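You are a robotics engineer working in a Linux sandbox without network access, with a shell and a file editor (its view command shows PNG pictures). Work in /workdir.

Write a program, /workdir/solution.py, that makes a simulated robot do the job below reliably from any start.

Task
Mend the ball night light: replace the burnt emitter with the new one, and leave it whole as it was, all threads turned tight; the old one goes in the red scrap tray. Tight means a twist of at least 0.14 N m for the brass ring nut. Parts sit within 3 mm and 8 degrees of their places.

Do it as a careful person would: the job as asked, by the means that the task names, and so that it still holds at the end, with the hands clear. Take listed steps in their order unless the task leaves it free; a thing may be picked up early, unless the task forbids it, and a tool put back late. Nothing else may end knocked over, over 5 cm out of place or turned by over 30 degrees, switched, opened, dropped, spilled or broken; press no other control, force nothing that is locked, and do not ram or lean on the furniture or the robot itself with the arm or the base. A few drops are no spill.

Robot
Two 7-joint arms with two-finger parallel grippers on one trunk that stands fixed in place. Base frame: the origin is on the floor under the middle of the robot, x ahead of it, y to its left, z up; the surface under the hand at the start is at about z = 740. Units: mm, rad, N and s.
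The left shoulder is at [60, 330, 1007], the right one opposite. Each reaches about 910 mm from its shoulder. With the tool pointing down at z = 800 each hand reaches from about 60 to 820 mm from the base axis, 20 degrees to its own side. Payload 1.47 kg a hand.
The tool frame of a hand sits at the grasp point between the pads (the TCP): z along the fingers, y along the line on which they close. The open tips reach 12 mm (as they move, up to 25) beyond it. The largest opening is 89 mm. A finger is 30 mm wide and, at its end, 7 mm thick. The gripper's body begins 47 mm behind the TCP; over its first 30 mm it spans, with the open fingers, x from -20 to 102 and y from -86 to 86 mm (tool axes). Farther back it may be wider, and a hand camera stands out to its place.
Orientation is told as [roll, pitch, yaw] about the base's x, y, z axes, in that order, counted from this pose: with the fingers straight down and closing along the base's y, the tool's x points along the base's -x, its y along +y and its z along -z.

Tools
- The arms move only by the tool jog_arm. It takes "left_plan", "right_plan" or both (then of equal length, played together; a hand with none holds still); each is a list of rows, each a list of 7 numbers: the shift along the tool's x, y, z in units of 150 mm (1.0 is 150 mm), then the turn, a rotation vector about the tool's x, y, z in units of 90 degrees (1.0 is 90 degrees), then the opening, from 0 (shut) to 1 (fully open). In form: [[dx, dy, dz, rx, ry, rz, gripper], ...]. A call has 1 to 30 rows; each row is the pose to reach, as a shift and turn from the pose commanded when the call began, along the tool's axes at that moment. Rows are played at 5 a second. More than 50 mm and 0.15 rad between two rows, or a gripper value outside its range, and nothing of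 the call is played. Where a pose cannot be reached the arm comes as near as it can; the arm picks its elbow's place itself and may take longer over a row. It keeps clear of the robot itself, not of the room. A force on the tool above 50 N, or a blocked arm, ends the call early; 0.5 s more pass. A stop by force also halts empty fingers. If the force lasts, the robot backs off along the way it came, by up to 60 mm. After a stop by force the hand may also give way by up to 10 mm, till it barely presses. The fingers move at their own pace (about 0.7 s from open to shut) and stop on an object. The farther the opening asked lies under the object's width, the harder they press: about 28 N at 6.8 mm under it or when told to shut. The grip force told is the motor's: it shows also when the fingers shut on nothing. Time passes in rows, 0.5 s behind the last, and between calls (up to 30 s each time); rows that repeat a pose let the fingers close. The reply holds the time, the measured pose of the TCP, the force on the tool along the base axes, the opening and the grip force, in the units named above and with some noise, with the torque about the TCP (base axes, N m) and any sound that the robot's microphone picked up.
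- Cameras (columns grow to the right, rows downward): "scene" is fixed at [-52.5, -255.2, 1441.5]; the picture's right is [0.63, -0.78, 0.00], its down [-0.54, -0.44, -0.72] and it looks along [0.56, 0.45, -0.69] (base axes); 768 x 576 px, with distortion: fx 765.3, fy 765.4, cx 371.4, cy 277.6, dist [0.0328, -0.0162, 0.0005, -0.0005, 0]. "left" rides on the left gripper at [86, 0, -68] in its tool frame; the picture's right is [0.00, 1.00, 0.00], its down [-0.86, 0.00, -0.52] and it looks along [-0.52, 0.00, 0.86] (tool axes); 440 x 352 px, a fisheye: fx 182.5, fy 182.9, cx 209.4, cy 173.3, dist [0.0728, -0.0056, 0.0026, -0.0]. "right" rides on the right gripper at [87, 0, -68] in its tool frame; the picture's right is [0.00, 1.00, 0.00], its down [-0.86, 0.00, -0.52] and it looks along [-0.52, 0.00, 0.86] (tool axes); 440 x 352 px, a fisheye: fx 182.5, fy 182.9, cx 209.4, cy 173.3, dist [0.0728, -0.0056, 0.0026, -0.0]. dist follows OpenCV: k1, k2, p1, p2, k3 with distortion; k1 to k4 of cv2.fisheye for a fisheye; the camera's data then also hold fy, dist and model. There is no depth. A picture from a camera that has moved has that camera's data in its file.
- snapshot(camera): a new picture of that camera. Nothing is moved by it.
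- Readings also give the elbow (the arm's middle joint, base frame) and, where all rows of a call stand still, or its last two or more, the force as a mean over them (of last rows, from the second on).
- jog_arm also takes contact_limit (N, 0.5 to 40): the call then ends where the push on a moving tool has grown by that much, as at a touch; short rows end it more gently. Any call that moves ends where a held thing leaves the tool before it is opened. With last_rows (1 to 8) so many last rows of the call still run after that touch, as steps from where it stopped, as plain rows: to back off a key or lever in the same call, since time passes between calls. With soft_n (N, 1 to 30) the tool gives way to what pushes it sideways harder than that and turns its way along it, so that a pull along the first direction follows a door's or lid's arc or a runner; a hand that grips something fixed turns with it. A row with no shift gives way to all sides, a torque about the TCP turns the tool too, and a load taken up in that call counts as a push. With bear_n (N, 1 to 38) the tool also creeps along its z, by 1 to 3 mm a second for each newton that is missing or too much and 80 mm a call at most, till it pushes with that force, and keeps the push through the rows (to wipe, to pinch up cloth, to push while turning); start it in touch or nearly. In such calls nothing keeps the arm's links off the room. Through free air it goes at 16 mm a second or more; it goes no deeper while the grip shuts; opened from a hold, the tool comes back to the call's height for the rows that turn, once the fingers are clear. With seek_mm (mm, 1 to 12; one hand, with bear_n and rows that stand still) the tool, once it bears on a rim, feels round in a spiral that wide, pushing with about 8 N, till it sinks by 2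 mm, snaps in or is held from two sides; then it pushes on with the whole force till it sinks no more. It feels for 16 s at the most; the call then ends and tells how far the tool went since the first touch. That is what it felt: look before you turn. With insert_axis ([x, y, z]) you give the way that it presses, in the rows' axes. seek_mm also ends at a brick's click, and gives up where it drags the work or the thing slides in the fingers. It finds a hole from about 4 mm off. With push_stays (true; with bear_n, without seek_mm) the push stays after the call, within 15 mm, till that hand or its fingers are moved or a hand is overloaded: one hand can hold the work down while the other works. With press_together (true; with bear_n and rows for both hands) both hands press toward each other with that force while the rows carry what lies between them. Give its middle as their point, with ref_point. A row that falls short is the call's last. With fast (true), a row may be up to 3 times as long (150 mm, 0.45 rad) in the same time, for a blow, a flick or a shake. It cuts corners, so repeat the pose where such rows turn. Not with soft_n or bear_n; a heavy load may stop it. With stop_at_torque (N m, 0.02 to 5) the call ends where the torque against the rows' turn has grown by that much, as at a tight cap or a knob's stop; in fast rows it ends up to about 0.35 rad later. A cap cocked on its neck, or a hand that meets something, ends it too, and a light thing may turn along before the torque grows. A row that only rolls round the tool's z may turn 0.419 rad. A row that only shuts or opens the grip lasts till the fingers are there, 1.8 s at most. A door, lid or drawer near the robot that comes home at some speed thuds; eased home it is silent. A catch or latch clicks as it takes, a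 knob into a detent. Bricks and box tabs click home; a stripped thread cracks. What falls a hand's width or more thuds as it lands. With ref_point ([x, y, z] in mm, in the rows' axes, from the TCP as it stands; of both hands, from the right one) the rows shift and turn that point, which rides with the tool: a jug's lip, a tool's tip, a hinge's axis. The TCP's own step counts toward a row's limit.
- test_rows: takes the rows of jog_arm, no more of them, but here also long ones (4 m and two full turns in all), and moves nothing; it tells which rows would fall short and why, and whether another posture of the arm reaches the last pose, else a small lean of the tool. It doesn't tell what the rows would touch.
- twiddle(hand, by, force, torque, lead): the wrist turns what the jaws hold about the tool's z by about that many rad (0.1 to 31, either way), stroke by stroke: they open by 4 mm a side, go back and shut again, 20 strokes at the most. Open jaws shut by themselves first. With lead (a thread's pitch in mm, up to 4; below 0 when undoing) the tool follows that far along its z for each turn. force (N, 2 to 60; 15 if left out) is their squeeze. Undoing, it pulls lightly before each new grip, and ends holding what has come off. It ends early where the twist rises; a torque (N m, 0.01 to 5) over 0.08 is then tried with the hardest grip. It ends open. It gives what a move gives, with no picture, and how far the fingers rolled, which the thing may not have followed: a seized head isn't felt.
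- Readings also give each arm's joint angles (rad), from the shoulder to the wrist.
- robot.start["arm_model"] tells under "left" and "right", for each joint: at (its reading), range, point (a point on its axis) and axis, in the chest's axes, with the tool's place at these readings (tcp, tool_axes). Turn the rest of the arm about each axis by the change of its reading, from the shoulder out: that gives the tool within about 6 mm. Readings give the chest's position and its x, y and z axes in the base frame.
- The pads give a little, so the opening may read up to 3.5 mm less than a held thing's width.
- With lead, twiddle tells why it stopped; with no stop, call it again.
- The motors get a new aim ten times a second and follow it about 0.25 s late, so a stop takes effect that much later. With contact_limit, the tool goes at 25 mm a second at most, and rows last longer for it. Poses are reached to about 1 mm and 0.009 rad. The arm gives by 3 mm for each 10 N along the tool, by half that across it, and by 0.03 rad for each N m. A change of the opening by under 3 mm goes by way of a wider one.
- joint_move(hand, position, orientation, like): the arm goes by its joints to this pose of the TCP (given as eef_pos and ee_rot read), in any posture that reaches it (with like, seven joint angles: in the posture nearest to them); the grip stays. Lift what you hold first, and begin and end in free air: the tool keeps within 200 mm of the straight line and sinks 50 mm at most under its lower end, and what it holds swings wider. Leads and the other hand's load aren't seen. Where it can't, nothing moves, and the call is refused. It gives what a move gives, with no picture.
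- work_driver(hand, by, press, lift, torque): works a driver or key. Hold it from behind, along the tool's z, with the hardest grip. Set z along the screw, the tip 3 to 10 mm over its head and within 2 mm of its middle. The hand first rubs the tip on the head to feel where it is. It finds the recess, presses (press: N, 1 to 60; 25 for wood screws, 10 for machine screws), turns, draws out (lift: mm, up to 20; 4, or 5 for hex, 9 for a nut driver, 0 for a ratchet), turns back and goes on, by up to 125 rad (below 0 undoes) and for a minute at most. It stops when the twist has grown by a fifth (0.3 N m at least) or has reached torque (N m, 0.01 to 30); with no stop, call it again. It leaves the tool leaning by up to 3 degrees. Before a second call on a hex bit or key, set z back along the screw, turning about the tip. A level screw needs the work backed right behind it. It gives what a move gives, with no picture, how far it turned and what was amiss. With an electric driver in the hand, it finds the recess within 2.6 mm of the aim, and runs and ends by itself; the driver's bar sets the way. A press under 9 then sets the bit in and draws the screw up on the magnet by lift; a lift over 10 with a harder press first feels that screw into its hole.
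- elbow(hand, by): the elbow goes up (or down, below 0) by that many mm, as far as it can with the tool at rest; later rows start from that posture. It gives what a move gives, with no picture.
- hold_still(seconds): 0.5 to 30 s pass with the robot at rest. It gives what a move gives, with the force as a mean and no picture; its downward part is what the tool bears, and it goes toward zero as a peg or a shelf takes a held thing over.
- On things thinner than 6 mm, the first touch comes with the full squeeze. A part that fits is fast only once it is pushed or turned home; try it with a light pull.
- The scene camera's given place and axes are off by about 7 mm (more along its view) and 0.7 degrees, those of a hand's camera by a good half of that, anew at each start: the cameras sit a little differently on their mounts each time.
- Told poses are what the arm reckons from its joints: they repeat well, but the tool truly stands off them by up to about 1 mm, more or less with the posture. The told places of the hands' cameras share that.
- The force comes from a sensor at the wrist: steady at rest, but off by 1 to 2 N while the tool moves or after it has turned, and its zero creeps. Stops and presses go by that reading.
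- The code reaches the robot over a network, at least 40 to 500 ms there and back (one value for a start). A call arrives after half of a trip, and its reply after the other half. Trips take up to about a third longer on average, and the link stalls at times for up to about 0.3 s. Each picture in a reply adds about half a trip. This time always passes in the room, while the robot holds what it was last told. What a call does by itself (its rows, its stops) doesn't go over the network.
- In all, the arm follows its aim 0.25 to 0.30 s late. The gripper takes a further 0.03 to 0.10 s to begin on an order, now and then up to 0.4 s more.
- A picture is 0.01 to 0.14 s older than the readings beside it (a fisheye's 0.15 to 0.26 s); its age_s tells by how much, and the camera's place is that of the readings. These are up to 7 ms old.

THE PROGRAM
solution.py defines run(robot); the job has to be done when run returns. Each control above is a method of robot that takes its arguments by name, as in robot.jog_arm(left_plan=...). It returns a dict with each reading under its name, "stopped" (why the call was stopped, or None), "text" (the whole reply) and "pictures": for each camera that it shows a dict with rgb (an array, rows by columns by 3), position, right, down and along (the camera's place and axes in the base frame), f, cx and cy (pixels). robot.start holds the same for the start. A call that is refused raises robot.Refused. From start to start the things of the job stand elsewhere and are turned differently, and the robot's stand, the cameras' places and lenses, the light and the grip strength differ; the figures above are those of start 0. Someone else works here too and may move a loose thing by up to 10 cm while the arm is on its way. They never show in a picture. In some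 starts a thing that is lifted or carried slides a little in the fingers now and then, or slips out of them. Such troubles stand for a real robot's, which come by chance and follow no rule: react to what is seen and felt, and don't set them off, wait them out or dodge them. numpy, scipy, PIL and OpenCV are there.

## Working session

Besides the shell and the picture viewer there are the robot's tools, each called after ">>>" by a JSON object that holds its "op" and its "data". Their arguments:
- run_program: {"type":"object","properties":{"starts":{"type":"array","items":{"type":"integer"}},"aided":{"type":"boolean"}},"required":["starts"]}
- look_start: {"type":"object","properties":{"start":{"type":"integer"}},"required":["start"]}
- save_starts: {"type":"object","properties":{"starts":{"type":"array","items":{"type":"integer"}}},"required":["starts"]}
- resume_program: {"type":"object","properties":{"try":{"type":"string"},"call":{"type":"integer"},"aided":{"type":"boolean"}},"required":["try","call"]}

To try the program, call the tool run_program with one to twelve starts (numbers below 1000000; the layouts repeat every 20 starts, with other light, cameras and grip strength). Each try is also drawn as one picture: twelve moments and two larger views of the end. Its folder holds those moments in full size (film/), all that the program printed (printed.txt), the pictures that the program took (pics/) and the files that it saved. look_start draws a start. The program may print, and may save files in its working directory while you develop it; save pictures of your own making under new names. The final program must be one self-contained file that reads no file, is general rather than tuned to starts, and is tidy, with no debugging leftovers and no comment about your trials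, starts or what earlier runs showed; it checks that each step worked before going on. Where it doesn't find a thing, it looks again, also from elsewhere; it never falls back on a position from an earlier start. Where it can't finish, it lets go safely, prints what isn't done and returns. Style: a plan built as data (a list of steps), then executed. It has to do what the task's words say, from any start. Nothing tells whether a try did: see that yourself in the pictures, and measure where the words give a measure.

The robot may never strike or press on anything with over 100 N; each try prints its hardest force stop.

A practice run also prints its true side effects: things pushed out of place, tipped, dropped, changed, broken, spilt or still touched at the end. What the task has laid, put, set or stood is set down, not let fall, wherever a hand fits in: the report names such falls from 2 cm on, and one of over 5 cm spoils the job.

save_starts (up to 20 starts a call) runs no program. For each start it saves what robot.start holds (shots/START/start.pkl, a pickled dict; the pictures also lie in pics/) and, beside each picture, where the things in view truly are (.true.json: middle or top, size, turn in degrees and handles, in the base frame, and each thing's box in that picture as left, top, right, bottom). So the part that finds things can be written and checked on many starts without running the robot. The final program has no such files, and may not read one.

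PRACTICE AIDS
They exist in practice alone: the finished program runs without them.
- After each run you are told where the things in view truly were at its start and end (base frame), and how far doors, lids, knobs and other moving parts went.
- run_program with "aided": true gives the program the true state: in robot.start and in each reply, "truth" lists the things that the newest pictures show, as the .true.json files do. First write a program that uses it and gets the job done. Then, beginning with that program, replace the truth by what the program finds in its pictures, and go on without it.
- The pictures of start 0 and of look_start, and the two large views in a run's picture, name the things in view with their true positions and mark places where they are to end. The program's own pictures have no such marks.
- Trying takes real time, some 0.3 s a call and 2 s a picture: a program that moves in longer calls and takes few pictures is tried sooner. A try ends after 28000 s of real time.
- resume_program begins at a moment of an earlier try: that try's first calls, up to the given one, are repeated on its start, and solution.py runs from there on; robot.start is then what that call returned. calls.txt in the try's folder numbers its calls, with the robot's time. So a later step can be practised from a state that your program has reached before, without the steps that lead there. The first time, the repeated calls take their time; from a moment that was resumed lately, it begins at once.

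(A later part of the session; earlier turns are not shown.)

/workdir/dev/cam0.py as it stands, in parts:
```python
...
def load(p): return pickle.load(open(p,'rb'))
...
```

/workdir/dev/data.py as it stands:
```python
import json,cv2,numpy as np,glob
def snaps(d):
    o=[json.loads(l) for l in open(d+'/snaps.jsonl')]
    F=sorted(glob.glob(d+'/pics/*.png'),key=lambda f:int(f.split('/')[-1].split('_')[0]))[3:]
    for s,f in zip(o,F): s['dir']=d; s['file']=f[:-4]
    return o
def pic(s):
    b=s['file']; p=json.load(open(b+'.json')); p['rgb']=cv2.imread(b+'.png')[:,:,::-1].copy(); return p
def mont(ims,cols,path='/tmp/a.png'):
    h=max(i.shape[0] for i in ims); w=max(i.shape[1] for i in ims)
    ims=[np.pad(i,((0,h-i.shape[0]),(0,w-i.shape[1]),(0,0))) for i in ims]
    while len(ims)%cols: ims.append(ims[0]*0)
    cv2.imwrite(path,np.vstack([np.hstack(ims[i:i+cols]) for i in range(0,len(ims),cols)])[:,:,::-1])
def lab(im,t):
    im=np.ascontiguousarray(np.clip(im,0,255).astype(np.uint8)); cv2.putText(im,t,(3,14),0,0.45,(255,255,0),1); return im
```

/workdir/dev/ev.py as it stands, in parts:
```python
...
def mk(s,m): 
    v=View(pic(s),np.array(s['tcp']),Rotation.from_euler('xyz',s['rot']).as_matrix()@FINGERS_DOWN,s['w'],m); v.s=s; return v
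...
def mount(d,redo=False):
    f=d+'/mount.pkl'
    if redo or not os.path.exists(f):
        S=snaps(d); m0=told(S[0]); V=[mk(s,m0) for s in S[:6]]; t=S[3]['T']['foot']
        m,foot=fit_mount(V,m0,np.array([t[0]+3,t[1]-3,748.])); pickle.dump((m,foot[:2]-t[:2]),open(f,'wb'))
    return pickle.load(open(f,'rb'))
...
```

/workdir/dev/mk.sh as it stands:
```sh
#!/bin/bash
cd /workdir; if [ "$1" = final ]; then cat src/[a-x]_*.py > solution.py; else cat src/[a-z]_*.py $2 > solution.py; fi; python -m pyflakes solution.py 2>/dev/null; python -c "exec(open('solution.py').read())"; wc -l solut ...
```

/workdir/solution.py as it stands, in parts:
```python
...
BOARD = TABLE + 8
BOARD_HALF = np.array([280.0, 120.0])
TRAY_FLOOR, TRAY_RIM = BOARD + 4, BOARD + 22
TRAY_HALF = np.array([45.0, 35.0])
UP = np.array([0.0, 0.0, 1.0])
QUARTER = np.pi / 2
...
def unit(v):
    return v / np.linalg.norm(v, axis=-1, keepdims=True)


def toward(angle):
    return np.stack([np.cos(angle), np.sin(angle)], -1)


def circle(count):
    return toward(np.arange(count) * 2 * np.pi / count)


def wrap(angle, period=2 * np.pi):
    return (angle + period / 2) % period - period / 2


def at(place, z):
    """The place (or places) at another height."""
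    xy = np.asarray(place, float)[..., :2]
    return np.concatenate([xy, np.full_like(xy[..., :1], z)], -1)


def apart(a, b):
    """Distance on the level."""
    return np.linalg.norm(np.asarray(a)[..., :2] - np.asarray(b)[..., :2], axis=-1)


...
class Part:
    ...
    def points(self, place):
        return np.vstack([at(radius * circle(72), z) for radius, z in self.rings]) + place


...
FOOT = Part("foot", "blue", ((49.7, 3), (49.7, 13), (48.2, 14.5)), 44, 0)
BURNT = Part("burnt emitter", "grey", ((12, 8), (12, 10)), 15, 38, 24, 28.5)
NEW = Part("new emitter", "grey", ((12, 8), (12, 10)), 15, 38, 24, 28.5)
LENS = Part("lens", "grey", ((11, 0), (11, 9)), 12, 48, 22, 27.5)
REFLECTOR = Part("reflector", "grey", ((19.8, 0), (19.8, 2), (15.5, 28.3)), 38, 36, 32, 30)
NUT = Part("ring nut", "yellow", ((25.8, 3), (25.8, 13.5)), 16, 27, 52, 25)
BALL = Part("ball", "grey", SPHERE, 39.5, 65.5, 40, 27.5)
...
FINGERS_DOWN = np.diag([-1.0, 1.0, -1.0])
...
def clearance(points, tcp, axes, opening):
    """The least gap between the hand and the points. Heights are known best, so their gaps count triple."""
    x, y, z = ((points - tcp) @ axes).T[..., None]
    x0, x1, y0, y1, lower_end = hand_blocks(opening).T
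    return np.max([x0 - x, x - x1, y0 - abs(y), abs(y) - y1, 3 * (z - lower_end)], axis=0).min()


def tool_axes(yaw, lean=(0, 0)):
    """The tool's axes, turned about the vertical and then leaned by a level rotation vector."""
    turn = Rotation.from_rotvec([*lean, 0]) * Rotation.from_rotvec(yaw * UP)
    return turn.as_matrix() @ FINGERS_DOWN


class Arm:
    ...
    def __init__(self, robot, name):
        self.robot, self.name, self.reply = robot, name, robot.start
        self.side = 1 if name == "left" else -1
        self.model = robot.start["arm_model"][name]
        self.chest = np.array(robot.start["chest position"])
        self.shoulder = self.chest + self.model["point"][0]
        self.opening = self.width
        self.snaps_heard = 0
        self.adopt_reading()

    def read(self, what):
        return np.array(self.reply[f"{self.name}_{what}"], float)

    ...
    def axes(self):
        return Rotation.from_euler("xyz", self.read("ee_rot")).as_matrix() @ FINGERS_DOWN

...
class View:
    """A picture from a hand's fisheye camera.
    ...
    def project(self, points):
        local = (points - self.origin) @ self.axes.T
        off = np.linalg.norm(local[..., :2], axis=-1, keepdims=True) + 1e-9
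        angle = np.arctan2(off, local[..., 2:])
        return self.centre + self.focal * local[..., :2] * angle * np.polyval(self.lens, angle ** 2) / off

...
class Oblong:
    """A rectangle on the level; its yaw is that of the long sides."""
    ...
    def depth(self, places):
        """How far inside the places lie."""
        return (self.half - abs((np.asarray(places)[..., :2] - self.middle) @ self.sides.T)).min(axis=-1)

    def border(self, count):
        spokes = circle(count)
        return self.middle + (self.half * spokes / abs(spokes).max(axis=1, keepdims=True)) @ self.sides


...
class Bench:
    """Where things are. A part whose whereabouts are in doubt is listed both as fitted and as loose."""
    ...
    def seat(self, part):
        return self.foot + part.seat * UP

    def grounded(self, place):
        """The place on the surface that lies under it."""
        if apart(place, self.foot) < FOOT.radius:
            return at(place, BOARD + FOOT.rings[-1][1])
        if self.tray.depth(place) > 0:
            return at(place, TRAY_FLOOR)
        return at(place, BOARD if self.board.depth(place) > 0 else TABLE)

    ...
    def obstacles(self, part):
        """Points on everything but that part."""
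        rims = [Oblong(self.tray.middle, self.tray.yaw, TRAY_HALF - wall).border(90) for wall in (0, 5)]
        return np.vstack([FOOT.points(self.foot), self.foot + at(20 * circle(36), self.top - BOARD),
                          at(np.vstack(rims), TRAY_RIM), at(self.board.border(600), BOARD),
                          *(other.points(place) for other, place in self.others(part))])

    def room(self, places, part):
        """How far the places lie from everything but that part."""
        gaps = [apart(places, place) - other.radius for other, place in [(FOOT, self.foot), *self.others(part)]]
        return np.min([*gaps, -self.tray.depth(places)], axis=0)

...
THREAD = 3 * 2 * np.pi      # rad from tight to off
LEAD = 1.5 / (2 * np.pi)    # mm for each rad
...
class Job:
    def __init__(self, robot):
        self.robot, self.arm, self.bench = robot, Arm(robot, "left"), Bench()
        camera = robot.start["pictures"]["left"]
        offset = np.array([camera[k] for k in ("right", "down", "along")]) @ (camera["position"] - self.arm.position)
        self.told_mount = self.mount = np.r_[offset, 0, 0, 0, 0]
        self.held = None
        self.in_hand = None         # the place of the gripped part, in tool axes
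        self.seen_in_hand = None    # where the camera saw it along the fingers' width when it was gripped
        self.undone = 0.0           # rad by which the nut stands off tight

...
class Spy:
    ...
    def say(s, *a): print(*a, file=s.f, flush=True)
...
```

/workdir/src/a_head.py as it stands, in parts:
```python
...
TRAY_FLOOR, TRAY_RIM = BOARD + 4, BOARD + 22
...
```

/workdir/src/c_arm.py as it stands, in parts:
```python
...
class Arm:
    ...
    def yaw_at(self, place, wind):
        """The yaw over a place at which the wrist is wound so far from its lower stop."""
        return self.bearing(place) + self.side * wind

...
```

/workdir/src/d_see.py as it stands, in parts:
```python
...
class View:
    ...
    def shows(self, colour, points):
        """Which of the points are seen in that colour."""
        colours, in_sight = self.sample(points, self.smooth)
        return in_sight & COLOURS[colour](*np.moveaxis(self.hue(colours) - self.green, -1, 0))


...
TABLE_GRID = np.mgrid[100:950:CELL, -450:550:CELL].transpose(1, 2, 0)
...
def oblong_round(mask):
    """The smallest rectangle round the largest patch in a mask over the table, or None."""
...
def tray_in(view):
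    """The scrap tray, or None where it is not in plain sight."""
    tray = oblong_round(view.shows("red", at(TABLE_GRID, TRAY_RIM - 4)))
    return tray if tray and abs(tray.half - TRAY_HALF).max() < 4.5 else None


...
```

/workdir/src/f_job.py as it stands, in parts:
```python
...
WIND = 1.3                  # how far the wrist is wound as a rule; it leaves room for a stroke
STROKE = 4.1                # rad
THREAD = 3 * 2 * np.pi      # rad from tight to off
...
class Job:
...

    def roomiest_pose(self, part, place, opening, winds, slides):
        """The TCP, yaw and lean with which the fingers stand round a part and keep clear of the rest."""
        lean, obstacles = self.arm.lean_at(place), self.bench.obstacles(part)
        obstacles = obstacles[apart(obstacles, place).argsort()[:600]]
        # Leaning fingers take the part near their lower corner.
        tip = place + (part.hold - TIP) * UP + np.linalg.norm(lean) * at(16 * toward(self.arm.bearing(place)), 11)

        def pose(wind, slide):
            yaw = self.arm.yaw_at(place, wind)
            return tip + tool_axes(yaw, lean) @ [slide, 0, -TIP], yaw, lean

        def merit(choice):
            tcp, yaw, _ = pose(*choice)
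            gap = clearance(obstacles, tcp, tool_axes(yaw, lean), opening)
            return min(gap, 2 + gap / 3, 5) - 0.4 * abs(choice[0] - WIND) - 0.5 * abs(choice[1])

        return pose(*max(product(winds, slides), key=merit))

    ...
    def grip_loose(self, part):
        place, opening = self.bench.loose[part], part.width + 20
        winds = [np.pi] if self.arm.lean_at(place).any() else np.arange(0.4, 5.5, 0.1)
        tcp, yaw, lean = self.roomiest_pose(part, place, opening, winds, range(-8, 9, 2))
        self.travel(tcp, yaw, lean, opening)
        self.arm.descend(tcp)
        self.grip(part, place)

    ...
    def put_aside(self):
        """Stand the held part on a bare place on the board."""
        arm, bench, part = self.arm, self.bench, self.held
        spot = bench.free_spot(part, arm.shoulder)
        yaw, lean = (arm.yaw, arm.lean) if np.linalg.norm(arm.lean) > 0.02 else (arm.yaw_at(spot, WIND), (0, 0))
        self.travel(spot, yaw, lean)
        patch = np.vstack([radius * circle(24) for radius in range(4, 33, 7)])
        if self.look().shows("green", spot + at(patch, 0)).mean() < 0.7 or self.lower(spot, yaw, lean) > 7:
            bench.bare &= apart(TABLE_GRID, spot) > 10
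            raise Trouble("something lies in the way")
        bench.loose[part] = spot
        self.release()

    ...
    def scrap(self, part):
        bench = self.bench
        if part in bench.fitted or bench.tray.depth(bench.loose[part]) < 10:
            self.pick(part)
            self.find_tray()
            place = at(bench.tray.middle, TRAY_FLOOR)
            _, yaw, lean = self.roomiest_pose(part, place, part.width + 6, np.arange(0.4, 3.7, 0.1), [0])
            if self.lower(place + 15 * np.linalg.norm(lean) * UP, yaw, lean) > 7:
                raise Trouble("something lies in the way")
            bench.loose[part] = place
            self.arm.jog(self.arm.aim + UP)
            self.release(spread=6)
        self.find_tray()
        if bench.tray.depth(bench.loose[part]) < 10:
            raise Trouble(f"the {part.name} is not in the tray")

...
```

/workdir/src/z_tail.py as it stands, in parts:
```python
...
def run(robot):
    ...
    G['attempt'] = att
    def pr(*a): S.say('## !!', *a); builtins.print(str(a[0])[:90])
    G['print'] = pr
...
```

```bash
cd /workdir && python - <<'EOF'
p='src/z_tail.py'; s=open(p).read()
s=s.replace("    def pr(*a): S.say('## !!', *a); builtins.print(str(a[0])[:90])","    def pr(*a, **k):\n        if k: return builtins.print(*a, **k)\n        S.say('## !!', *a); builtins.print(str(a[0])[:90])")
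open(p,'w').write(s)
EOF
cat > dev/fake.py <<'EOF'
"""toy kinematic robot + renderer for logic tests: python dev/fake.py LAYOUT SEED PTROUBLE"""
import sys,os,pickle,json,glob,copy,numpy as np,cv2
cv2.setNumThreads(1)
G={}; exec(compile(open('/workdir/solution.py').read(),'solution.py','exec'),G); globals().update({k:v for k,v in G.items() if k[0]!='_' and k!='print'})
class Fake:
    class Refused(Exception): pass
    def __init__(s,n,seed,pt):
        s.start=pickle.load(open(f'/workdir/shots/{n}/start.pkl','rb')); s.start.pop('truth',None); s.rng=np.random.default_rng(seed); s.pt=pt; T={}; s.ev=[]
        for f in glob.glob(f'/workdir/shots/{n}/pics/*.true.json'):
            for t in json.load(open(f))['things']:
                if 'centre' in t: T[t['name'].split()[-1]]=(np.array(t['centre']),np.radians(t['yaw']))
        s.b=b=Bench(); b.board=Oblong(T['board'][0][:2],T['board'][1],BOARD_HALF); b.tray=Oblong(T['tray'][0][:2],T['tray'][1],TRAY_HALF); b.foot=at(T['foot'][0],BOARD); s.fy=T['foot'][1]
        s.P={p:b.seat(p) for p in b.fitted}; s.P[NEW]=b.grounded(T['emitter'][0]); s.ey=T['emitter'][1]; s.on=set(b.fitted)
        s.p=np.array(s.start['left_eef_pos']); s.R=tool_axes(0); s.yaw=0.; s.w=89; s.h=None; s.nut=0; s.t=0; s.F=np.zeros(3); s.Tz=0; s.calls=0; s.pics=0
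        c=s.start['pictures']['left']; s.cp=(np.array(c['position'])-s.p)@s.R; s.ca=np.array([c[k] for k in('right','down','along')])@s.R
    def reply(s,stop=None,txt=''):
        r=dict(s.start); s.calls+=1; az=np.arctan2(s.p[1]-330,s.p[0]-60); j=s.yaw-az-np.pi; assert abs(j)<3.1,j
        r.update({'left_eef_pos':s.p.round(1).tolist(),'left_ee_rot':Rotation.from_matrix(s.R@FINGERS_DOWN).as_euler('xyz').round(3).tolist(),'left_grip_width':s.w,'left_ft_force':s.F.tolist(),'left_wrist_torque':[0,0,s.Tz],'left_joint angles':[0]*6+[j],'stopped':stop,'text':txt+'\n'+(stop or ''),'clock':round(s.t),'pictures':{}}); return r
    def joint_move(s,**k): return s.reply()
    def hold_still(s,**k): return s.reply()
    def floor(s,p,q,push=False):
        if apart(q,s.b.foot)<2.5:
            z=BOARD+p.seat
            if p is NEW and p not in s.on and not(push and abs(wrap(s.ey-s.fy,QUARTER))<.1): z+=6
            if p is NUT: z+=LEAD*(np.clip(s.nut,0,THREAD) if p in s.on else THREAD)
            return z
        if apart(q,s.b.foot)<20: return BOARD+p.seat+8
        for o,r in s.P.items():
            if o is not p and o not in s.on and apart(q,r)<p.radius+o.radius-3: return r[2]+o.height
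        return s.b.grounded(q)[2]
    def blocked(s,p,R,push):
        if s.h:
            q=p+R@s.off
            if q[2]<s.floor(s.h,q,push)-.01: return True
        B=Bench(); B.__dict__.update(s.b.__dict__); B.fitted=set(); B.loose={}; pts=B.obstacles(None); pts=[pts[apart(pts,s.b.foot)>30]]+[np.vstack([o.points(q),q+o.height*UP,q+[3,0,o.height-(o.height<16)*0],q+[0,3,o.height]]) for o,q in s.P.items() if o is not s.h]
        pts=np.vstack(pts); pts=pts[(apart(pts,p)<110)&(pts[:,2]>p[2]-36)]
        return len(pts) and clearance(pts,p,R,s.w+.2)<0
    def rnd(s,part,q,d):
        B=Bench(); B.__dict__.update(s.b.__dict__); B.loose={o:r for o,r in s.P.items() if o not in s.on}
        for _ in range(999):
            r=q+at(s.rng.uniform(0,d)*toward(s.rng.uniform(0,7)),0); d+=.1
            if B.room(r,part)>part.radius+12 and B.board.depth(r)>part.radius: return B.grounded(r)
    def drop(s,slip=False):
        p,q=s.h,s.P[s.h]; s.h=None
        if apart(q,s.b.foot)<2.5 and (not slip or (p not in(NEW,BALL,BURNT) and s.rng.random()<.6)):
            q[2]=s.floor(p,q)
            if p is NUT and p not in s.on: s.nut=THREAD
            s.on.add(p)
        elif slip or apart(q,s.b.foot)<50: s.P[p]=s.rnd(p,q,40)
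        else:
            if q[2]-s.b.grounded(q)[2]>15: s.ev.append('FALL '+p.name)
            s.P[p]=s.b.grounded(q)
    def jog_arm(s,left_plan,contact_limit=None,bear_n=None,stop_at_torque=None,**k):
        p0,R0=s.p.copy(),s.R.copy(); txt=''; assert len(left_plan)<=30; s.t+=.8; s.F=np.zeros(3); last=np.zeros(6)
        if s.rng.random()<s.pt:
            c=[o for o in s.P if o not in s.on and o is not s.h and o is not BURNT and(apart(s.P[o],s.p)>5 or s.p[2]>800)]
            if c: o=min(c,key=lambda o:apart(s.P[o],s.p)); s.P[o]=s.rnd(o,s.P[o],100); s.ev.append('move '+o.name)
        for row in left_plan:
            row=np.array(row); assert 0<=row[6]<=1 and np.linalg.norm(row[:3]-last[:3])*150<=50; last=row
            p=p0+R0@row[:3]*150; R=R0@Rotation.from_rotvec(row[3:6]*QUARTER).as_matrix(); s.t+=.2
            if bear_n:
                p=s.p.copy()
                while not s.blocked(p-.5*UP,R,bear_n>6): p-=.5*UP
            elif p[2]<s.p[2]-.6 and s.blocked(p,R,False):
                for i in range(99):
                    if not s.blocked(p,R,False): break
                    p=p+.5*UP
                s.p=p
                if s.h: s.P[s.h]=p+R@s.off
                if not contact_limit: s.ev.append('HIT')
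                return s.reply('touch')
            d=Rotation.from_matrix(R@s.R.T).as_rotvec()@-R[:,2]; s.yaw+=d; dp=p-s.p; s.p,s.R=p,R
            if s.h:
                h=s.h; q=s.P[h]=p+R@s.off
                if h is NEW: s.ey+=d
                if h is NUT and h in s.on:
                    s.nut=min(THREAD+.01,s.nut+d); s.Tz=min(0,s.nut)*.55
                    if stop_at_torque and -s.Tz>stop_at_torque: return s.reply('torque')
                    if s.nut<THREAD and apart(dp,(0,0))>2:
                        s.b.foot=s.b.foot+at(dp,0)
                        for o in s.on-{NUT}: s.P[o]=s.b.seat(o)
                if h in s.on and q[2]>s.floor(h,q)+3:
                    if h is NUT and s.nut<THREAD: s.F[2]=-9
                    else: s.on.discard(h)
                elif h in(NEW,BALL) and h not in s.on and bear_n and q[2]<BOARD+h.seat+1: s.on.add(h); txt='heard: snap'
                if h not in s.on and np.linalg.norm(dp)>2 and s.rng.random()<s.pt/2: s.ev.append('slip '+h.name); s.drop(True); s.w=row[6]*89; return s.reply('left the tool')
            w=row[6]*89
            if s.h and w>s.h.width: s.drop(); s.Tz=0
            if not s.h:
                for o,q in sorted(s.P.items(),key=lambda e:-e[0].width):
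                    l=(q-p)@R
                    if w<o.width<=s.w and abs(l[0])<15 and abs(l[1])<8 and abs(l[2]-o.hold)<6: s.h=o; s.off=l*[1,0,1]; s.w=o.width; break
                else: s.w=w
        return s.reply(None,txt)
    def snapshot(s,camera):
        r=s.reply(); s.pics+=1
        if camera!='left': return r
        c=dict(s.start['pictures']['left']); c['position']=(s.p+s.R@s.cp).tolist(); c['right'],c['down'],c['along']=(s.ca@s.R.T).tolist()
        v=View(c,s.p,s.R,s.w,np.r_[s.ca@s.cp+[1,-1,1],.003,-.002,.002,0]); im=np.full((704,880,3),(150,118,88),np.uint8)
        def poly(pts,col,hull=True):
            if hull and unit(pts.mean(0)-v.origin)@v.axes[2]<.2: return
            u=np.rint((v.project(pts)*2+.5).clip(-3000,3000)*16).astype(np.int32); cv2.fillPoly(im,[cv2.convexHull(u) if hull else u],col,cv2.LINE_8,4)
        b=s.b; poly(at(b.board.border(200),BOARD),(80,110,88),False); poly(np.vstack([at(b.tray.border(40),z) for z in(BOARD,TRAY_RIM)]),(150,48,40)); poly(FOOT.points(b.foot),(50,55,76)); poly(np.vstack([b.foot+at(20*circle(30),z) for z in(15,36)]),(150,143,136))
        poly(np.vstack([b.foot+at(8.5*toward(s.fy+np.arange(.5,4)*QUARTER),z) for z in(40,44)]),(220,210,200))
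        for o,q in sorted(s.P.items(),key=lambda e:e[1][2]+e[0].height):
            poly(o.points(q),(150,120,50) if o is NUT else (130,124,118) if o is REFLECTOR else (200,190,181))
            if o in(NEW,BURNT):
                poly(q+at(4*circle(20),12),(200,160,60) if o is NEW else (40,38,36))
                for k in range(4): poly(q+at(8.3*toward(s.ey+k*QUARTER)+circle(9),10),(30,30,30))
        im=cv2.resize(im,(440,352),interpolation=cv2.INTER_AREA); im[cv2.dilate(v.free,np.ones((5,5)))==0]=15
        c['rgb']=(im+s.rng.normal(0,1.5,im.shape)).clip(0,255).astype(np.uint8); r['pictures']={'left':c}; return r
if __name__=='__main__':
    n,seed,pt=int(sys.argv[1]),int(sys.argv[2]),float(sys.argv[3]); d=f'/tmp/fk{n}_{seed}'; os.makedirs(d,exist_ok=True); os.chdir(d)
    F=Fake(n,seed,pt); out=sys.stdout; sys.stdout=open('printed.txt','w'); G['run'](F); sys.stdout.close(); sys.stdout=out
    ok=F.on=={NEW,LENS,REFLECTOR,NUT,BALL} and F.nut<-.26 and F.b.tray.depth(F.P[BURNT])>5 and not F.h; L=open('printed.txt').read().strip().split('\n')
    print(n,seed,'OK' if ok else 'FAIL',round(F.t),F.calls,F.pics,len(L)-1,F.ev,'' if ok and 'mended' in L[-1] else L[-4:])
EOF
dev/mk.sh; nproc; export OMP_NUM_THREADS=1; time (for n in 0 10 12; do python dev/fake.py $n 0 0 & done; wait)
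```

```text
1117 solution.py
2
10 0 FAIL 128 74 21 10 [] ['Could not let go: touch', 'Could not let go: touch', 'Could not let go: touch', 'Not done: lay the new emitter ready; take off the ball; have the lamp within reach; unscre']
12 0 OK 484 285 47 0 [] Traceback (most recent call last):
  File "/workdir/dev/fake.py", line 114, in <module>
    F=Fake(n,seed,pt); out=sys.stdout; sys.stdout=open('printed.txt','w'); G['run'](F); sys.stdout.close(); sys.stdout=out
                                                                           ~~~~~~~~^^^
  File "solution.py", line 1116, in run
    S.snapshot(camera='left'); S.snapshot(camera='scene')
    ~~~~~~~~~~^^^^^^^^^^^^^^^
  File "solution.py", line 1068, in call
    try: r = getattr(s.r, f)(**kw)
             ~~~~~~~~~~~~~~~^^^^^^
  File "/workdir/dev/fake.py", line 96, in snapshot
    r=s.reply(); s.pics+=1
  File "/workdir/dev/fake.py", line 17, in reply
    r=dict(s.start); s.calls+=1; az=np.arctan2(s.p[1]-330,s.p[0]-60); j=s.yaw-az-np.pi; assert abs(j)<3.1,j
                                                                                               ^^^^^^^^^^
AssertionError: -3.202896814365851

real	0m5.937s
user	0m8.625s
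sys	0m0.430s
```

```bash
cd /workdir && tail -22 /tmp/fk0_0/log.txt | cut -c1-200; grep -B14 -m1 '!!' /tmp/fk10_0/log.txt | cut -c1-200
```

```text
    Arm(self.robot, "right").raise_forearm(0.8)
    ~~~~~~~~~~~~~~~~~~~~~~~~~~~~~~~~~~~~~~^^^^^
  File "solution.py", line 246, in raise_forearm
    self.call("joint_move", hand=self.name, position=position.tolist(),
    ~~~~~~~~~^^^^^^^^^^^^^^^^^^^^^^^^^^^^^^^^^^^^^^^^^^^^^^^^^^^^^^^^^^
              orientation=(turn * level).as_euler("xyz").tolist(), like=joints.tolist())
              ^^^^^^^^^^^^^^^^^^^^^^^^^^^^^^^^^^^^^^^^^^^^^^^^^^^^^^^^^^^^^^^^^^^^^^^^^^
  File "solution.py", line 154, in call
    self.reply = getattr(self.robot, control)(**arguments)
                 ~~~~~~~~~~~~~~~~~~~~~~~~~~~~^^^^^^^^^^^^^
  File "solution.py", line 1068, in call
    try: r = getattr(s.r, f)(**kw)
             ~~~~~~~~~~~~~~~^^^^^^
  File "/workdir/dev/fake.py", line 19, in joint_move
    def joint_move(s,**k): return s.reply()
                                  ~~~~~~~^^
  File "/workdir/dev/fake.py", line 17, in reply
    r=dict(s.start); s.calls+=1; az=np.arctan2(s.p[1]-330,s.p[0]-60); j=s.yaw-az-np.pi; assert abs(j)<3.1,j
                                                                                               ^^^^^^^^^^
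AssertionError: -3.202896814365851

2 snapshot REFUSED -3.202896814365851
    # shows_dome  [ 322.1 -147.9  740. ] -> True
    # roomiest_pose  new [ 322.1 -147.9  740. ] -> [ 322.1 -147.9  768.5] 0.03 [-0. -0.]
18 lay_ready/grip_loose/travel  l t28 322.1,-147.9,886.2 r -0,-0,0.031 F 0,0,0 Tz 0 w 44.0 g 0.1 j7 -2.0  
19 lay_ready/grip_loose/descend  l t34 322.1,-147.9,768.5 r -0,-0,0.031 F 0,0,0 Tz 0 w 44.0 g 0.1 j7 -2.0 {'contact_limit': 4} 
20 lay_ready/grip_loose/grip  l t35 322.1,-147.9,768.5 r -0,-0,0.031 F 0,0,0 Tz 0 w 24 g 0.1 j7 -2.0  
21 snap  lay_ready/lift
    # fit_place  new [ 322.1 -147.9  740. ] -> [ 321.7 -148.   740. ] 1.00
    # sight_in_hand   new -> 0.44
22 lay_ready/lift/comes_free  l t37 322.1,-147.9,778.5 r -0,-0,0.031 F 0,0,0 Tz 0 w 24 g 0.1 j7 -2.0  
23 lay_ready/put_aside/travel  l t39 322.1,-147.9,889.5 r -0,-0,0.031 F 0,0,0 Tz 0 w 24 g 0.1 j7 -2.0  
24 lay_ready/put_aside/travel  l t43 456.1,230,889.5 r -0,0,1.052 F 0,0,0 Tz 0 w 24 g 0.1 j7 -1.8  
25 snap  lay_ready/put_aside
26 lay_ready/put_aside/lower/travel  l t44 456,229.9,889.5 r -0,0,1.052 F 0,0,0 Tz 0 w 24 g 0.1 j7 -1.8  
27 lay_ready/put_aside/lower/touch_down/descend  l t49 456,229.9,804.9 r -0,0,1.052 F 0,0,0 Tz 0 w 24 g 0.1 j7 -1.8 {'contact_limit': 4} ['touch']
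## !! Could not lay the new emitter ready: touch
```

```bash
cd /workdir && sed -i 's/assert abs(j)<3.1,j/assert abs(j)<3.1 or s.calls<2,j/' dev/fake.py && python - <<'EOF'
p='src/f_job.py'; s=open(p).read()
s=s.replace('''        yaw, lean = (arm.yaw, arm.lean) if np.linalg.norm(arm.lean) > 0.02 else (arm.yaw_at(spot, WIND), (0, 0))
''','''        _, yaw, lean = self.roomiest_pose(part, spot, part.width + 20)
        if np.linalg.norm(arm.lean) > 0.02:
            yaw, lean = arm.yaw, arm.lean
''')
s=s.replace("opening, winds, slides):","opening, winds=WINDS, slides=(0,)):")
s=s.replace("else np.arange(0.4, 5.5, 0.1)","else WINDS").replace(", np.arange(0.4, 3.7, 0.1), [0])",")")
s=s.replace("STROKE = 4.1 ","WINDS = np.arange(0.4, 5.5, 0.1)\nSTROKE = 4.1 ")
open(p,'w').write(s)
EOF
dev/mk.sh; export OMP_NUM_THREADS=1; time (seq 0 19 | xargs -P2 -I{} python dev/fake.py {} 0 0)
```

```text
1120 solution.py
0 0 OK 438 264 44 0 [] 
1 0 FAIL 84 63 27 5 [] ['Could not find the lamp and the tray: the board with the lamp and the tray is not to be se', 'Could not find the lamp and the tray: the board with the lamp and the tray is not to be se', 'Could not find the lamp and the tray: the board with the lamp and the tray is not to be se', 'Not done: find the lamp and the tray; lay the new emitter ready; take off the ball; have t']
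4 0 OK 433 260 42 0 [] 
3 0 OK 439 264 44 0 [] 
5 0 OK 431 260 42 0 [] 
6 0 OK 430 261 42 0 [] 
7 0 OK 426 260 42 0 [] 
8 0 OK 457 273 44 0 [] 
9 0 OK 429 260 42 0 [] 
10 0 OK 463 274 44 0 [] 
11 0 OK 430 261 42 0 [] 
12 0 OK 484 285 47 0 [] 
13 0 OK 462 274 44 0 [] 
14 0 FAIL 82 63 27 5 [] ['Could not find the lamp and the tray: the board with the lamp and the tray is not to be se', 'Could not find the lamp and the tray: the board with the lamp and the tray is not to be se', 'Could not find the lamp and the tray: the board with the lamp and the tray is not to be se', 'Not done: find the lamp and the tray; lay the new emitter ready; take off the ball; have t']
15 0 OK 432 261 42 0 [] 
17 0 OK 430 260 42 0 [] 
16 0 OK 431 264 44 0 [] 
18 0 OK 440 264 44 0 [] 
19 0 OK 440 265 44 0 [] Traceback (most recent call last):
  File "/workdir/dev/fake.py", line 114, in <module>
    F=Fake(n,seed,pt); out=sys.stdout; sys.stdout=open('printed.txt','w'); G['run'](F); sys.stdout.close(); sys.stdout=out
                                                                           ~~~~~~~~^^^
  File "solution.py", line 1119, in run
    S.snapshot(camera='left'); S.snapshot(camera='scene')
    ~~~~~~~~~~^^^^^^^^^^^^^^^
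  File "solution.py", line 1071, in call
    try: r = getattr(s.r, f)(**kw)
             ~~~~~~~~~~~~~~~^^^^^^
  File "/workdir/dev/fake.py", line 96, in snapshot
    r=s.reply(); s.pics+=1
  File "/workdir/dev/fake.py", line 17, in reply
    r=dict(s.start); s.calls+=1; az=np.arctan2(s.p[1]-330,s.p[0]-60); j=s.yaw-az-np.pi; assert abs(j)<3.1 or s.calls<2,j
                                                                                               ^^^^^^^^^^^^^^^^^^^^^^^
AssertionError: -6.644607142860453

real	0m48.666s
user	1m31.942s
sys	0m4.225s
```

```bash
cd /workdir && python - <<'EOF'
import pickle
for n in range(20):
    s=pickle.load(open(f'shots/{n}/start.pkl','rb')); print(n,s['left_eef_pos'],s['left_ee_rot'],s['left_joint angles'],s['right_eef_pos'],s['chest position'])
EOF
grep -E "#" /tmp/fk1_0/log.txt | head -20;  grep -E "#" /tmp/fk14_0/log.txt | head -20; head -8 /tmp/fk2_0/log.txt
```

```text
0 [529.2, 358.8, 1015.9] [0.0, 0.0, 0.001] [-1.532, 0.532, 1.745, 1.899, -0.536, 1.375, -2.786] [449.2, -111.4, 1035.2] [0.0, -0.1, 1007.0]
1 [441.9, 299.7, 1011.5] [-0.002, -0.002, 0.002] [1.272, -0.634, -0.953, 2.204, -0.515, 1.367, -2.602] [364.4, -142.9, 1080.5] [-0.0, 0.0, 1006.9]
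2 [426.6, 425.0, 1034.3] [0.0, 0.0, 0.002] [-0.667, -0.363, 0.353, 2.187, 0.127, 1.3, 2.772] [389.7, -39.2, 1048.2] [-0.2, 0.1, 1006.9]
3 [353.1, 299.5, 1101.0] [-0.001, 0.0, 0.002] [0.93, -0.754, -0.517, 2.183, -0.344, 1.639, -2.627] [452.6, -97.0, 1011.6] [0.1, -0.1, 1007.0]
4 [558.9, 349.8, 1021.1] [0.0, -0.001, 0.004] [1.855, -0.78, -1.424, 1.747, -0.771, 1.546, -2.627] [376.4, -107.5, 1071.8] [-0.1, -0.0, 1007.0]
5 [400.1, 232.6, 1101.8] [-0.002, 0.0, 0.0] [1.054, -0.518, -0.569, 2.047, -0.271, 1.541, -2.587] [454.4, -88.2, 1046.5] [-0.2, 0.1, 1006.9]
6 [428.7, 175.6, 1004.4] [0.002, 0.0, -0.001] [1.018, -0.307, -0.553, 2.197, -0.171, 1.213, -2.597] [423.8, -184.7, 1018.6] [0.2, 0.1, 1007.0]
7 [387.9, 252.6, 1051.0] [0.0, 0.0, 0.0] [1.094, -0.644, -0.639, 2.241, -0.368, 1.452, -2.538] [379.1, -96.9, 1096.6] [-0.1, -0.3, 1006.9]
8 [355.2, 166.2, 1098.1] [0.002, 0.0, 0.0] [1.138, -0.541, -0.456, 2.105, -0.229, 1.532, -2.393] [436.4, -154.5, 1067.9] [0.1, -0.1, 1007.2]
9 [429.1, 317.6, 1016.8] [0.0, 0.0, 0.0] [1.063, -0.59, -0.827, 2.239, -0.433, 1.351, -2.712] [376.4, -108.3, 1093.2] [-0.2, 0.0, 1006.9]
10 [375.6, 271.0, 1075.9] [0.0, 0.0, 0.002] [1.127, -0.731, -0.637, 2.201, -0.408, 1.564, -2.515] [441.2, -139.2, 1038.8] [0.0, -0.0, 1007.1]
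11 [401.1, 231.3, 1096.1] [0.0, 0.0, 0.0] [0.627, -0.431, -0.265, 2.072, -0.11, 1.487, -2.747] [445.6, -121.4, 1000.2] [-0.0, -0.0, 1007.0]
12 [430.8, 167.5, 1075.7] [0.002, 0.002, 0.0] [1.03, -0.295, -0.525, 1.986, -0.148, 1.415, -2.595] [439.9, -143.4, 1027.0] [0.0, -0.2, 1007.1]
13 [449.5, 369.9, 1006.0] [0.002, 0.002, 0.002] [1.073, -0.567, -0.967, 2.196, -0.475, 1.325, -2.826] [385.3, -70.5, 1083.9] [-0.0, 0.0, 1007.0]
14 [348.8, 178.0, 1101.2] [0.0, 0.0, 0.002] [1.004, -0.553, -0.368, 2.122, -0.19, 1.541, -2.45] [457.8, -226.0, 992.3] [-0.0, -0.1, 1006.8]
15 [374.1, 272.2, 1069.7] [-0.003, 0.0, 0.003] [1.145, -0.752, -0.653, 2.222, -0.424, 1.559, -2.499] [444.9, -125.6, 1041.1] [0.1, -0.1, 1006.9]
16 [356.9, 162.3, 1100.0] [0.0, 0.0, 0.0] [1.065, -0.508, -0.403, 2.091, -0.192, 1.525, -2.424] [383.8, -75.3, 1078.9] [0.2, -0.1, 1007.0]
17 [401.6, 230.2, 1033.6] [0.0, 0.0, 0.002] [1.349, -0.675, -0.806, 2.231, -0.473, 1.433, -2.405] [443.4, -132.5, 1024.2] [-0.1, -0.0, 1007.2]
18 [398.9, 234.8, 1052.1] [-0.002, 0.0, 0.005] [1.428, -0.742, -0.822, 2.182, -0.517, 1.525, -2.353] [379.6, -93.7, 1086.7] [-0.2, 0.1, 1006.9]
19 [403.9, 225.6, 1033.3] [0.0, 0.0, 0.002] [1.332, -0.641, -0.798, 2.224, -0.449, 1.415, -2.423] [496.0, -94.6, 1031.8] [0.0, -0.0, 1007.0]
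## lift the idle arm out of the way
## find the lamp and the tray
    # find_spots  foot  -> [350.  52.]
    # find_spots  foot  -> [350.  52.]
    # tray_in  -> None
    # tray_in  -> None
    # find_spots  foot  -> [348.  52.]
    # tray_in  -> None
    # tray_in  -> None
    # tray_in  -> None
    # find_spots  foot  -> [352.  50.]
    # tray_in  -> None
    # tray_in  -> None
    # tray_in  -> None
    # tray_in  -> None
    # find_spots  foot  -> [350.  52.]
    # tray_in  -> None
    # tray_in  -> None
    # tray_in  -> None
    # tray_in  -> None
## lift the idle arm out of the way
## find the lamp and the tray
    # find_spots  foot  -> [370.  14.]
    # find_spots  foot  -> [370.  14.]
    # tray_in  -> None
    # tray_in  -> None
    # find_spots  foot  -> [368.  16.]
    # tray_in  -> None
    # tray_in  -> None
    # tray_in  -> None
    # find_spots  foot  -> [372.  14.]
    # tray_in  -> None
    # tray_in  -> None
    # tray_in  -> None
    # tray_in  -> None
    # find_spots  foot  -> [372.  16.]
    # tray_in  -> None
    # tray_in  -> None
    # tray_in  -> None
    # tray_in  -> None
## lift the idle arm out of the way
1 make_room/raise_forearm joint_move r t0 389.7,-39.2,1048.2 r 0,0,0 F 0,0,0 Tz 0.0 w 88.8 g 0.0 j7 -2.4  
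## find the lamp and the tray
2 jog_arm REFUSED -6.644607142860453
Traceback (most recent call last):
  File "solution.py", line 1117, in run
    try: _run(S)
         ~~~~^^^
```

```bash
cd /workdir && sed -i 's/s.yaw=0.; s.w=89/s.yaw=2*np.pi*(s.start["left_joint angles"][6]>0); s.w=89/' dev/fake.py && python - <<'EOF'
p='src/d_see.py'; s=open(p).read()
s=s.replace('''oblong_round(view.shows("red", at(TABLE_GRID, TRAY_RIM - 4)))''','''oblong_round(view.shows("red", at(TABLE_GRID, TRAY_RIM - 1)) & view.shows("red", at(TABLE_GRID, TRAY_FLOOR)))''')
open(p,'w').write(s)
EOF
cat > dev/t7.py <<'EOF'
from ev import *
R=[]
for d in sorted(glob.glob('runs/018*')):
    m,off=mount(d); S=snaps(d)
    for s in S:
        if s['tag'] in('s0','s1','burnt_carry'):
            view=mk(s,m); T=s['T']['tray']
            r=oblong_round(view.shows("red", at(TABLE_GRID, TRAY_RIM - 1)) & view.shows("red", at(TABLE_GRID, TRAY_FLOOR)))
            print(s['tag'][:2],*(r and [(r.middle-T[:2]).round(),(r.half-TRAY_HALF).round()] or [None]),end=' | ')
    print()
EOF
python dev/t7.py; dev/mk.sh; export OMP_NUM_THREADS=1; for n in 1 2 14; do python dev/fake.py $n 0 0; done
```

```text
s0 [0. 0.] [-3. -4.] | s1 [0. 0.] [-3. -4.] | bu [-1. -1.] [-2. -3.] | 
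s0 [-1. -0.] [-2. -3.] | s1 [-1.  1.] [-4. -1.] | bu [-5. -3.] [-0. -7.] | 
s0 [ 0. -0.] [-2. -3.] | s1 [-0.  1.] [-4. -1.] | bu [-1.  1.] [-1. -2.] | 
s0 [0. 0.] [-2. -1.] | s1 [ 0. -0.] [-2. -3.] | bu [-1. -2.] [-1. -1.] | 
s0 [-1. -0.] [-2. -1.] | s1 [-0.  1.] [-2. -3.] | bu [-3.  1.] [-3. -1.] | 
s0 [-0. -1.] [-2. -2.] | s1 [ 1. -1.] [-2. -2.] | bu [0. 0.] [ 1. -7.] | 
s0 [-0.  0.] [-2. -1.] | s1 [0. 1.] [-2. -2.] | bu [ 0. -1.] [-1. -7.] | 
s0 [-2.  1.] [-2. -2.] | s1 [-1.  1.] [-1. -3.] | bu [-11.  -3.] [-11.  -1.] | 
s0 [ 0. -1.] [-2. -5.] | s1 [ 1. -1.] [-4. -4.] | bu [ 1. -1.] [-2. -4.] | 
s0 [-1. -1.] [-2. -3.] | s1 [9. 2.] [-12. -12.] | bu [-4. -1.] [-3. -1.] | 
s0 [2. 2.] [-3. -5.] | s1 [1. 1.] [-4. -2.] | bu [-1. -2.] [-1. -7.] | 
s0 [-4. -0.] [-5. -1.] | s1 [-1. -0.] [-3. -3.] | bu [-4. -4.] [-1. -7.] | 
1120 solution.py
1 0 OK 432 261 42 0 [] 
2 0 OK 440 261 42 0 [] 
14 0 OK 458 273 44 0 [] 
```

```bash
cd /workdir && python - <<'EOF'
p='src/d_see.py'; s=open(p).read()
s=s.replace('''    return tray if tray and abs(tray.half - TRAY_HALF).max() < 4.5 else None''','''    if tray is None or abs(tray.half - TRAY_HALF).max() > 6.5:
        return None
    return Oblong(tray.middle, tray.yaw, TRAY_HALF)''')
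open(p,'w').write(s)
EOF
dev/mk.sh; python dev/fake.py 12 0 0
```

```text
1122 solution.py
12 0 OK 477 281 45 0 [] 
```

>>> {"op": "run_program", "data": {"starts": [21,30,32,28,22,27], "aided": true}}

```text
start 21: the program ran to its end; ended at 458 s after 268 calls; force stops 0; side effects: none; picture: runs/020_start21/film.png
truly, at the start (base frame, mm): night light foot middle [350.0, 53.0, 770.0], turned -104.0 degrees; silver reflector middle [350.0, 53.0, 803.0], turned -104.0 degrees; new emitter middle [352.0, -175.0, 755.0], turned 156.0 degrees; brass ring nut middle [350.0, 53.0, 783.0], turned -104.0 degrees; night light ball middle [350.0, 53.0, 834.0], turned -104.0 degrees; red scrap tray top [507.0, -18.0, 752.0], turned 89.0 degrees; green project board middle [404.0, 12.0, 748.0], turned -84.0 degrees; red scrap tray middle [507.0, -18.0, 759.0], turned 89.0 degrees; night light leaflet middle [719.0, -3.0, 873.0], turned -99.0 degrees
truly, at the end (base frame, mm): night light foot middle [350.0, 54.0, 770.0], turned -104.0 degrees; silver reflector middle [350.0, 54.0, 803.0], turned -104.0 degrees; brass ring nut middle [350.0, 54.0, 783.0], turned 122.0 degrees; night light ball middle [350.0, 54.0, 834.0], turned -104.0 degrees; burnt emitter middle [508.0, -16.0, 759.0], turned -132.0 degrees; red scrap tray top [507.0, -18.0, 752.0], turned 89.0 degrees; green project board middle [405.0, 12.0, 748.0], turned -84.0 degrees; red scrap tray middle [507.0, -18.0, 759.0], turned 89.0 degrees; night light leaflet middle [719.0, -3.0, 873.0], turned -99.0 degrees
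Could not screw the ring nut tight: stopped in row 1 (left hand): the held thing left the 
The night light is mended.

start 30: the program ran to its end; ended at 554 s after 278 calls; force stops 0; side effects: none; picture: runs/020_start30/film.png
truly, at the start (base frame, mm): night light foot middle [436.0, 116.0, 770.0], turned -149.0 degrees; silver reflector middle [436.0, 116.0, 803.0], turned -149.0 degrees; new emitter middle [322.0, -148.0, 747.0], turned -23.0 degrees; brass ring nut middle [436.0, 116.0, 783.0], turned -149.0 degrees; night light ball middle [436.0, 116.0, 834.0], turned -149.0 degrees; red scrap tray top [422.0, -137.0, 752.0], turned 24.0 degrees; red scrap tray middle [422.0, -137.0, 759.0], turned 24.0 degrees; green project board middle [466.0, 88.0, 748.0], turned -90.0 degrees
truly, at the end (base frame, mm): night light foot middle [435.0, 117.0, 770.0], turned -149.0 degrees; silver reflector middle [435.0, 117.0, 803.0], turned -150.0 degrees; brass ring nut middle [435.0, 117.0, 783.0], turned 77.0 degrees; night light ball middle [435.0, 117.0, 834.0], turned -148.0 degrees; burnt emitter middle [422.0, -137.0, 759.0], turned -79.0 degrees; red scrap tray top [422.0, -137.0, 752.0], turned 24.0 degrees; green project board middle [466.0, 88.0, 748.0], turned -90.0 degrees; red scrap tray middle [422.0, -137.0, 759.0], turned 24.0 degrees; night light leaflet middle [764.0, -35.0, 873.0], turned -86.0 degrees
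Could not screw the ring nut tight: stopped in row 1 (left hand): the held thing left the 
The night light is mended.

start 32: the program ran to its end; ended at 78 s after 55 calls; force stops 0; side effects: none; picture: runs/020_start32/film.png
truly, at the start (base frame, mm): night light foot middle [708.0, 33.0, 770.0], turned -128.0 degrees; silver reflector middle [708.0, 33.0, 803.0], turned -128.0 degrees; new emitter middle [582.0, -75.0, 751.0], turned 117.0 degrees; brass ring nut middle [708.0, 33.0, 783.0], turned -128.0 degrees; night light ball middle [708.0, 33.0, 834.0], turned -128.0 degrees; red scrap tray top [700.0, -170.0, 752.0], turned 89.0 degrees; red scrap tray middle [700.0, -170.0, 759.0], turned 89.0 degrees
truly, at the end (base frame, mm): night light foot middle [708.0, 33.0, 770.0], turned -128.0 degrees; silver reflector middle [708.0, 33.0, 803.0], turned -128.0 degrees; new emitter middle [582.0, -75.0, 751.0], turned 117.0 degrees; brass ring nut middle [708.0, 33.0, 783.0], turned -128.0 degrees; night light ball middle [708.0, 33.0, 834.0], turned -128.0 degrees; red scrap tray top [700.0, -170.0, 752.0], turned 89.0 degrees; red scrap tray middle [700.0, -170.0, 759.0], turned 89.0 degrees; green project board middle [718.0, 39.0, 748.0], turned -92.0 degrees
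Could not lay the new emitter ready: the left arm does not reach [656. -89. 978.]
Could not lay the new emitter ready: the left arm does not reach [656. -89. 978.]
Could not lay the new emitter ready: the left arm does not reach [656. -89. 978.]
Could not lay the new emitter ready: the left arm does not reach [656. -89. 978.]
Could not lay the new emitter ready: the left arm does not reach [656. -89. 978.]
Not done: lay the new emitter ready; take off the ball; have the lamp within reach; unscre

start 28: the program ran to its end; ended at 588 s after 295 calls; force stops 0; side effects: none; picture: runs/020_start28/film.png
truly, at the start (base frame, mm): night light foot middle [501.0, 27.0, 770.0], turned -113.0 degrees; silver reflector middle [501.0, 27.0, 803.0], turned -113.0 degrees; new emitter middle [281.0, -39.0, 747.0], turned 59.0 degrees; brass ring nut middle [501.0, 27.0, 783.0], turned -113.0 degrees; night light ball middle [501.0, 27.0, 834.0], turned -113.0 degrees; red scrap tray top [401.0, -133.0, 752.0], turned -35.0 degrees; red scrap tray middle [401.0, -133.0, 759.0], turned -35.0 degrees; green project board middle [447.0, 79.0, 748.0], turned -92.0 degrees; night light leaflet middle [735.0, 99.0, 873.0], turned -79.0 degrees
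truly, at the end (base frame, mm): night light foot middle [501.0, 28.0, 770.0], turned -113.0 degrees; silver reflector middle [501.0, 27.0, 803.0], turned -113.0 degrees; brass ring nut middle [501.0, 28.0, 783.0], turned 113.0 degrees; night light ball middle [501.0, 27.0, 834.0], turned -116.0 degrees; burnt emitter middle [403.0, -135.0, 759.0], turned -98.0 degrees; red scrap tray top [402.0, -133.0, 752.0], turned -35.0 degrees; green project board middle [447.0, 79.0, 748.0], turned -92.0 degrees; night light leaflet middle [735.0, 99.0, 873.0], turned -79.0 degrees; red scrap tray middle [402.0, -133.0, 759.0], turned -35.0 degrees
Could not snap on the ball: the ball has slid in the fingers
The night light is mended.

start 22: the program ran to its end; ended at 440 s after 267 calls; force stops 0; side effects: none; picture: runs/020_start22/film.png
truly, at the start (base frame, mm): night light foot middle [446.0, 211.0, 770.0], turned -69.0 degrees; silver reflector middle [446.0, 211.0, 803.0], turned -69.0 degrees; new emitter middle [427.0, -29.0, 755.0], turned 56.0 degrees; brass ring nut middle [446.0, 211.0, 783.0], turned -69.0 degrees; night light ball middle [446.0, 211.0, 834.0], turned -69.0 degrees; red scrap tray top [488.0, 90.0, 752.0], turned 174.0 degrees; red scrap tray middle [488.0, 90.0, 759.0], turned 174.0 degrees; green project board middle [457.0, 146.0, 748.0], turned -94.0 degrees; night light leaflet middle [765.0, 195.0, 873.0], turned -83.0 degrees
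truly, at the end (base frame, mm): night light foot middle [447.0, 212.0, 770.0], turned -69.0 degrees; silver reflector middle [446.0, 212.0, 803.0], turned -69.0 degrees; brass ring nut middle [447.0, 212.0, 783.0], turned 152.0 degrees; night light ball middle [446.0, 212.0, 834.0], turned -69.0 degrees; burnt emitter middle [488.0, 90.0, 759.0], turned -41.0 degrees; red scrap tray top [488.0, 90.0, 752.0], turned 174.0 degrees; green project board middle [457.0, 146.0, 748.0], turned -94.0 degrees; red scrap tray middle [488.0, 90.0, 759.0], turned 174.0 degrees; night light leaflet middle [765.0, 195.0, 873.0], turned -83.0 degrees
The night light is mended.

start 27: the program ran to its end; ended at 485 s after 306 calls; force stops 0; side effects: none; picture: runs/020_start27/film.png
truly, at the start (base frame, mm): night light foot middle [402.0, 93.0, 770.0], turned -114.0 degrees; silver reflector middle [402.0, 93.0, 803.0], turned -114.0 degrees; new emitter middle [281.0, -30.0, 755.0], turned 7.0 degrees; brass ring nut middle [402.0, 93.0, 783.0], turned -114.0 degrees; night light ball middle [402.0, 93.0, 834.0], turned -114.0 degrees; red scrap tray top [330.0, -137.0, 752.0], turned -18.0 degrees; red scrap tray middle [330.0, -137.0, 759.0], turned -18.0 degrees; green project board middle [391.0, 53.0, 748.0], turned -99.0 degrees; night light leaflet middle [730.0, 144.0, 873.0], turned -89.0 degrees
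truly, at the end (base frame, mm): night light foot middle [402.0, 93.0, 770.0], turned -115.0 degrees; silver reflector middle [403.0, 93.0, 803.0], turned -115.0 degrees; brass ring nut middle [402.0, 93.0, 783.0], turned 111.0 degrees; night light ball middle [403.0, 93.0, 834.0], turned -114.0 degrees; burnt emitter middle [329.0, -136.0, 759.0], turned -82.0 degrees; red scrap tray top [330.0, -137.0, 752.0], turned -18.0 degrees; green project board middle [391.0, 53.0, 748.0], turned -99.0 degrees; red scrap tray middle [330.0, -137.0, 759.0], turned -18.0 degrees; night light leaflet middle [730.0, 144.0, 873.0], turned -89.0 degrees
The night light is mended.
```

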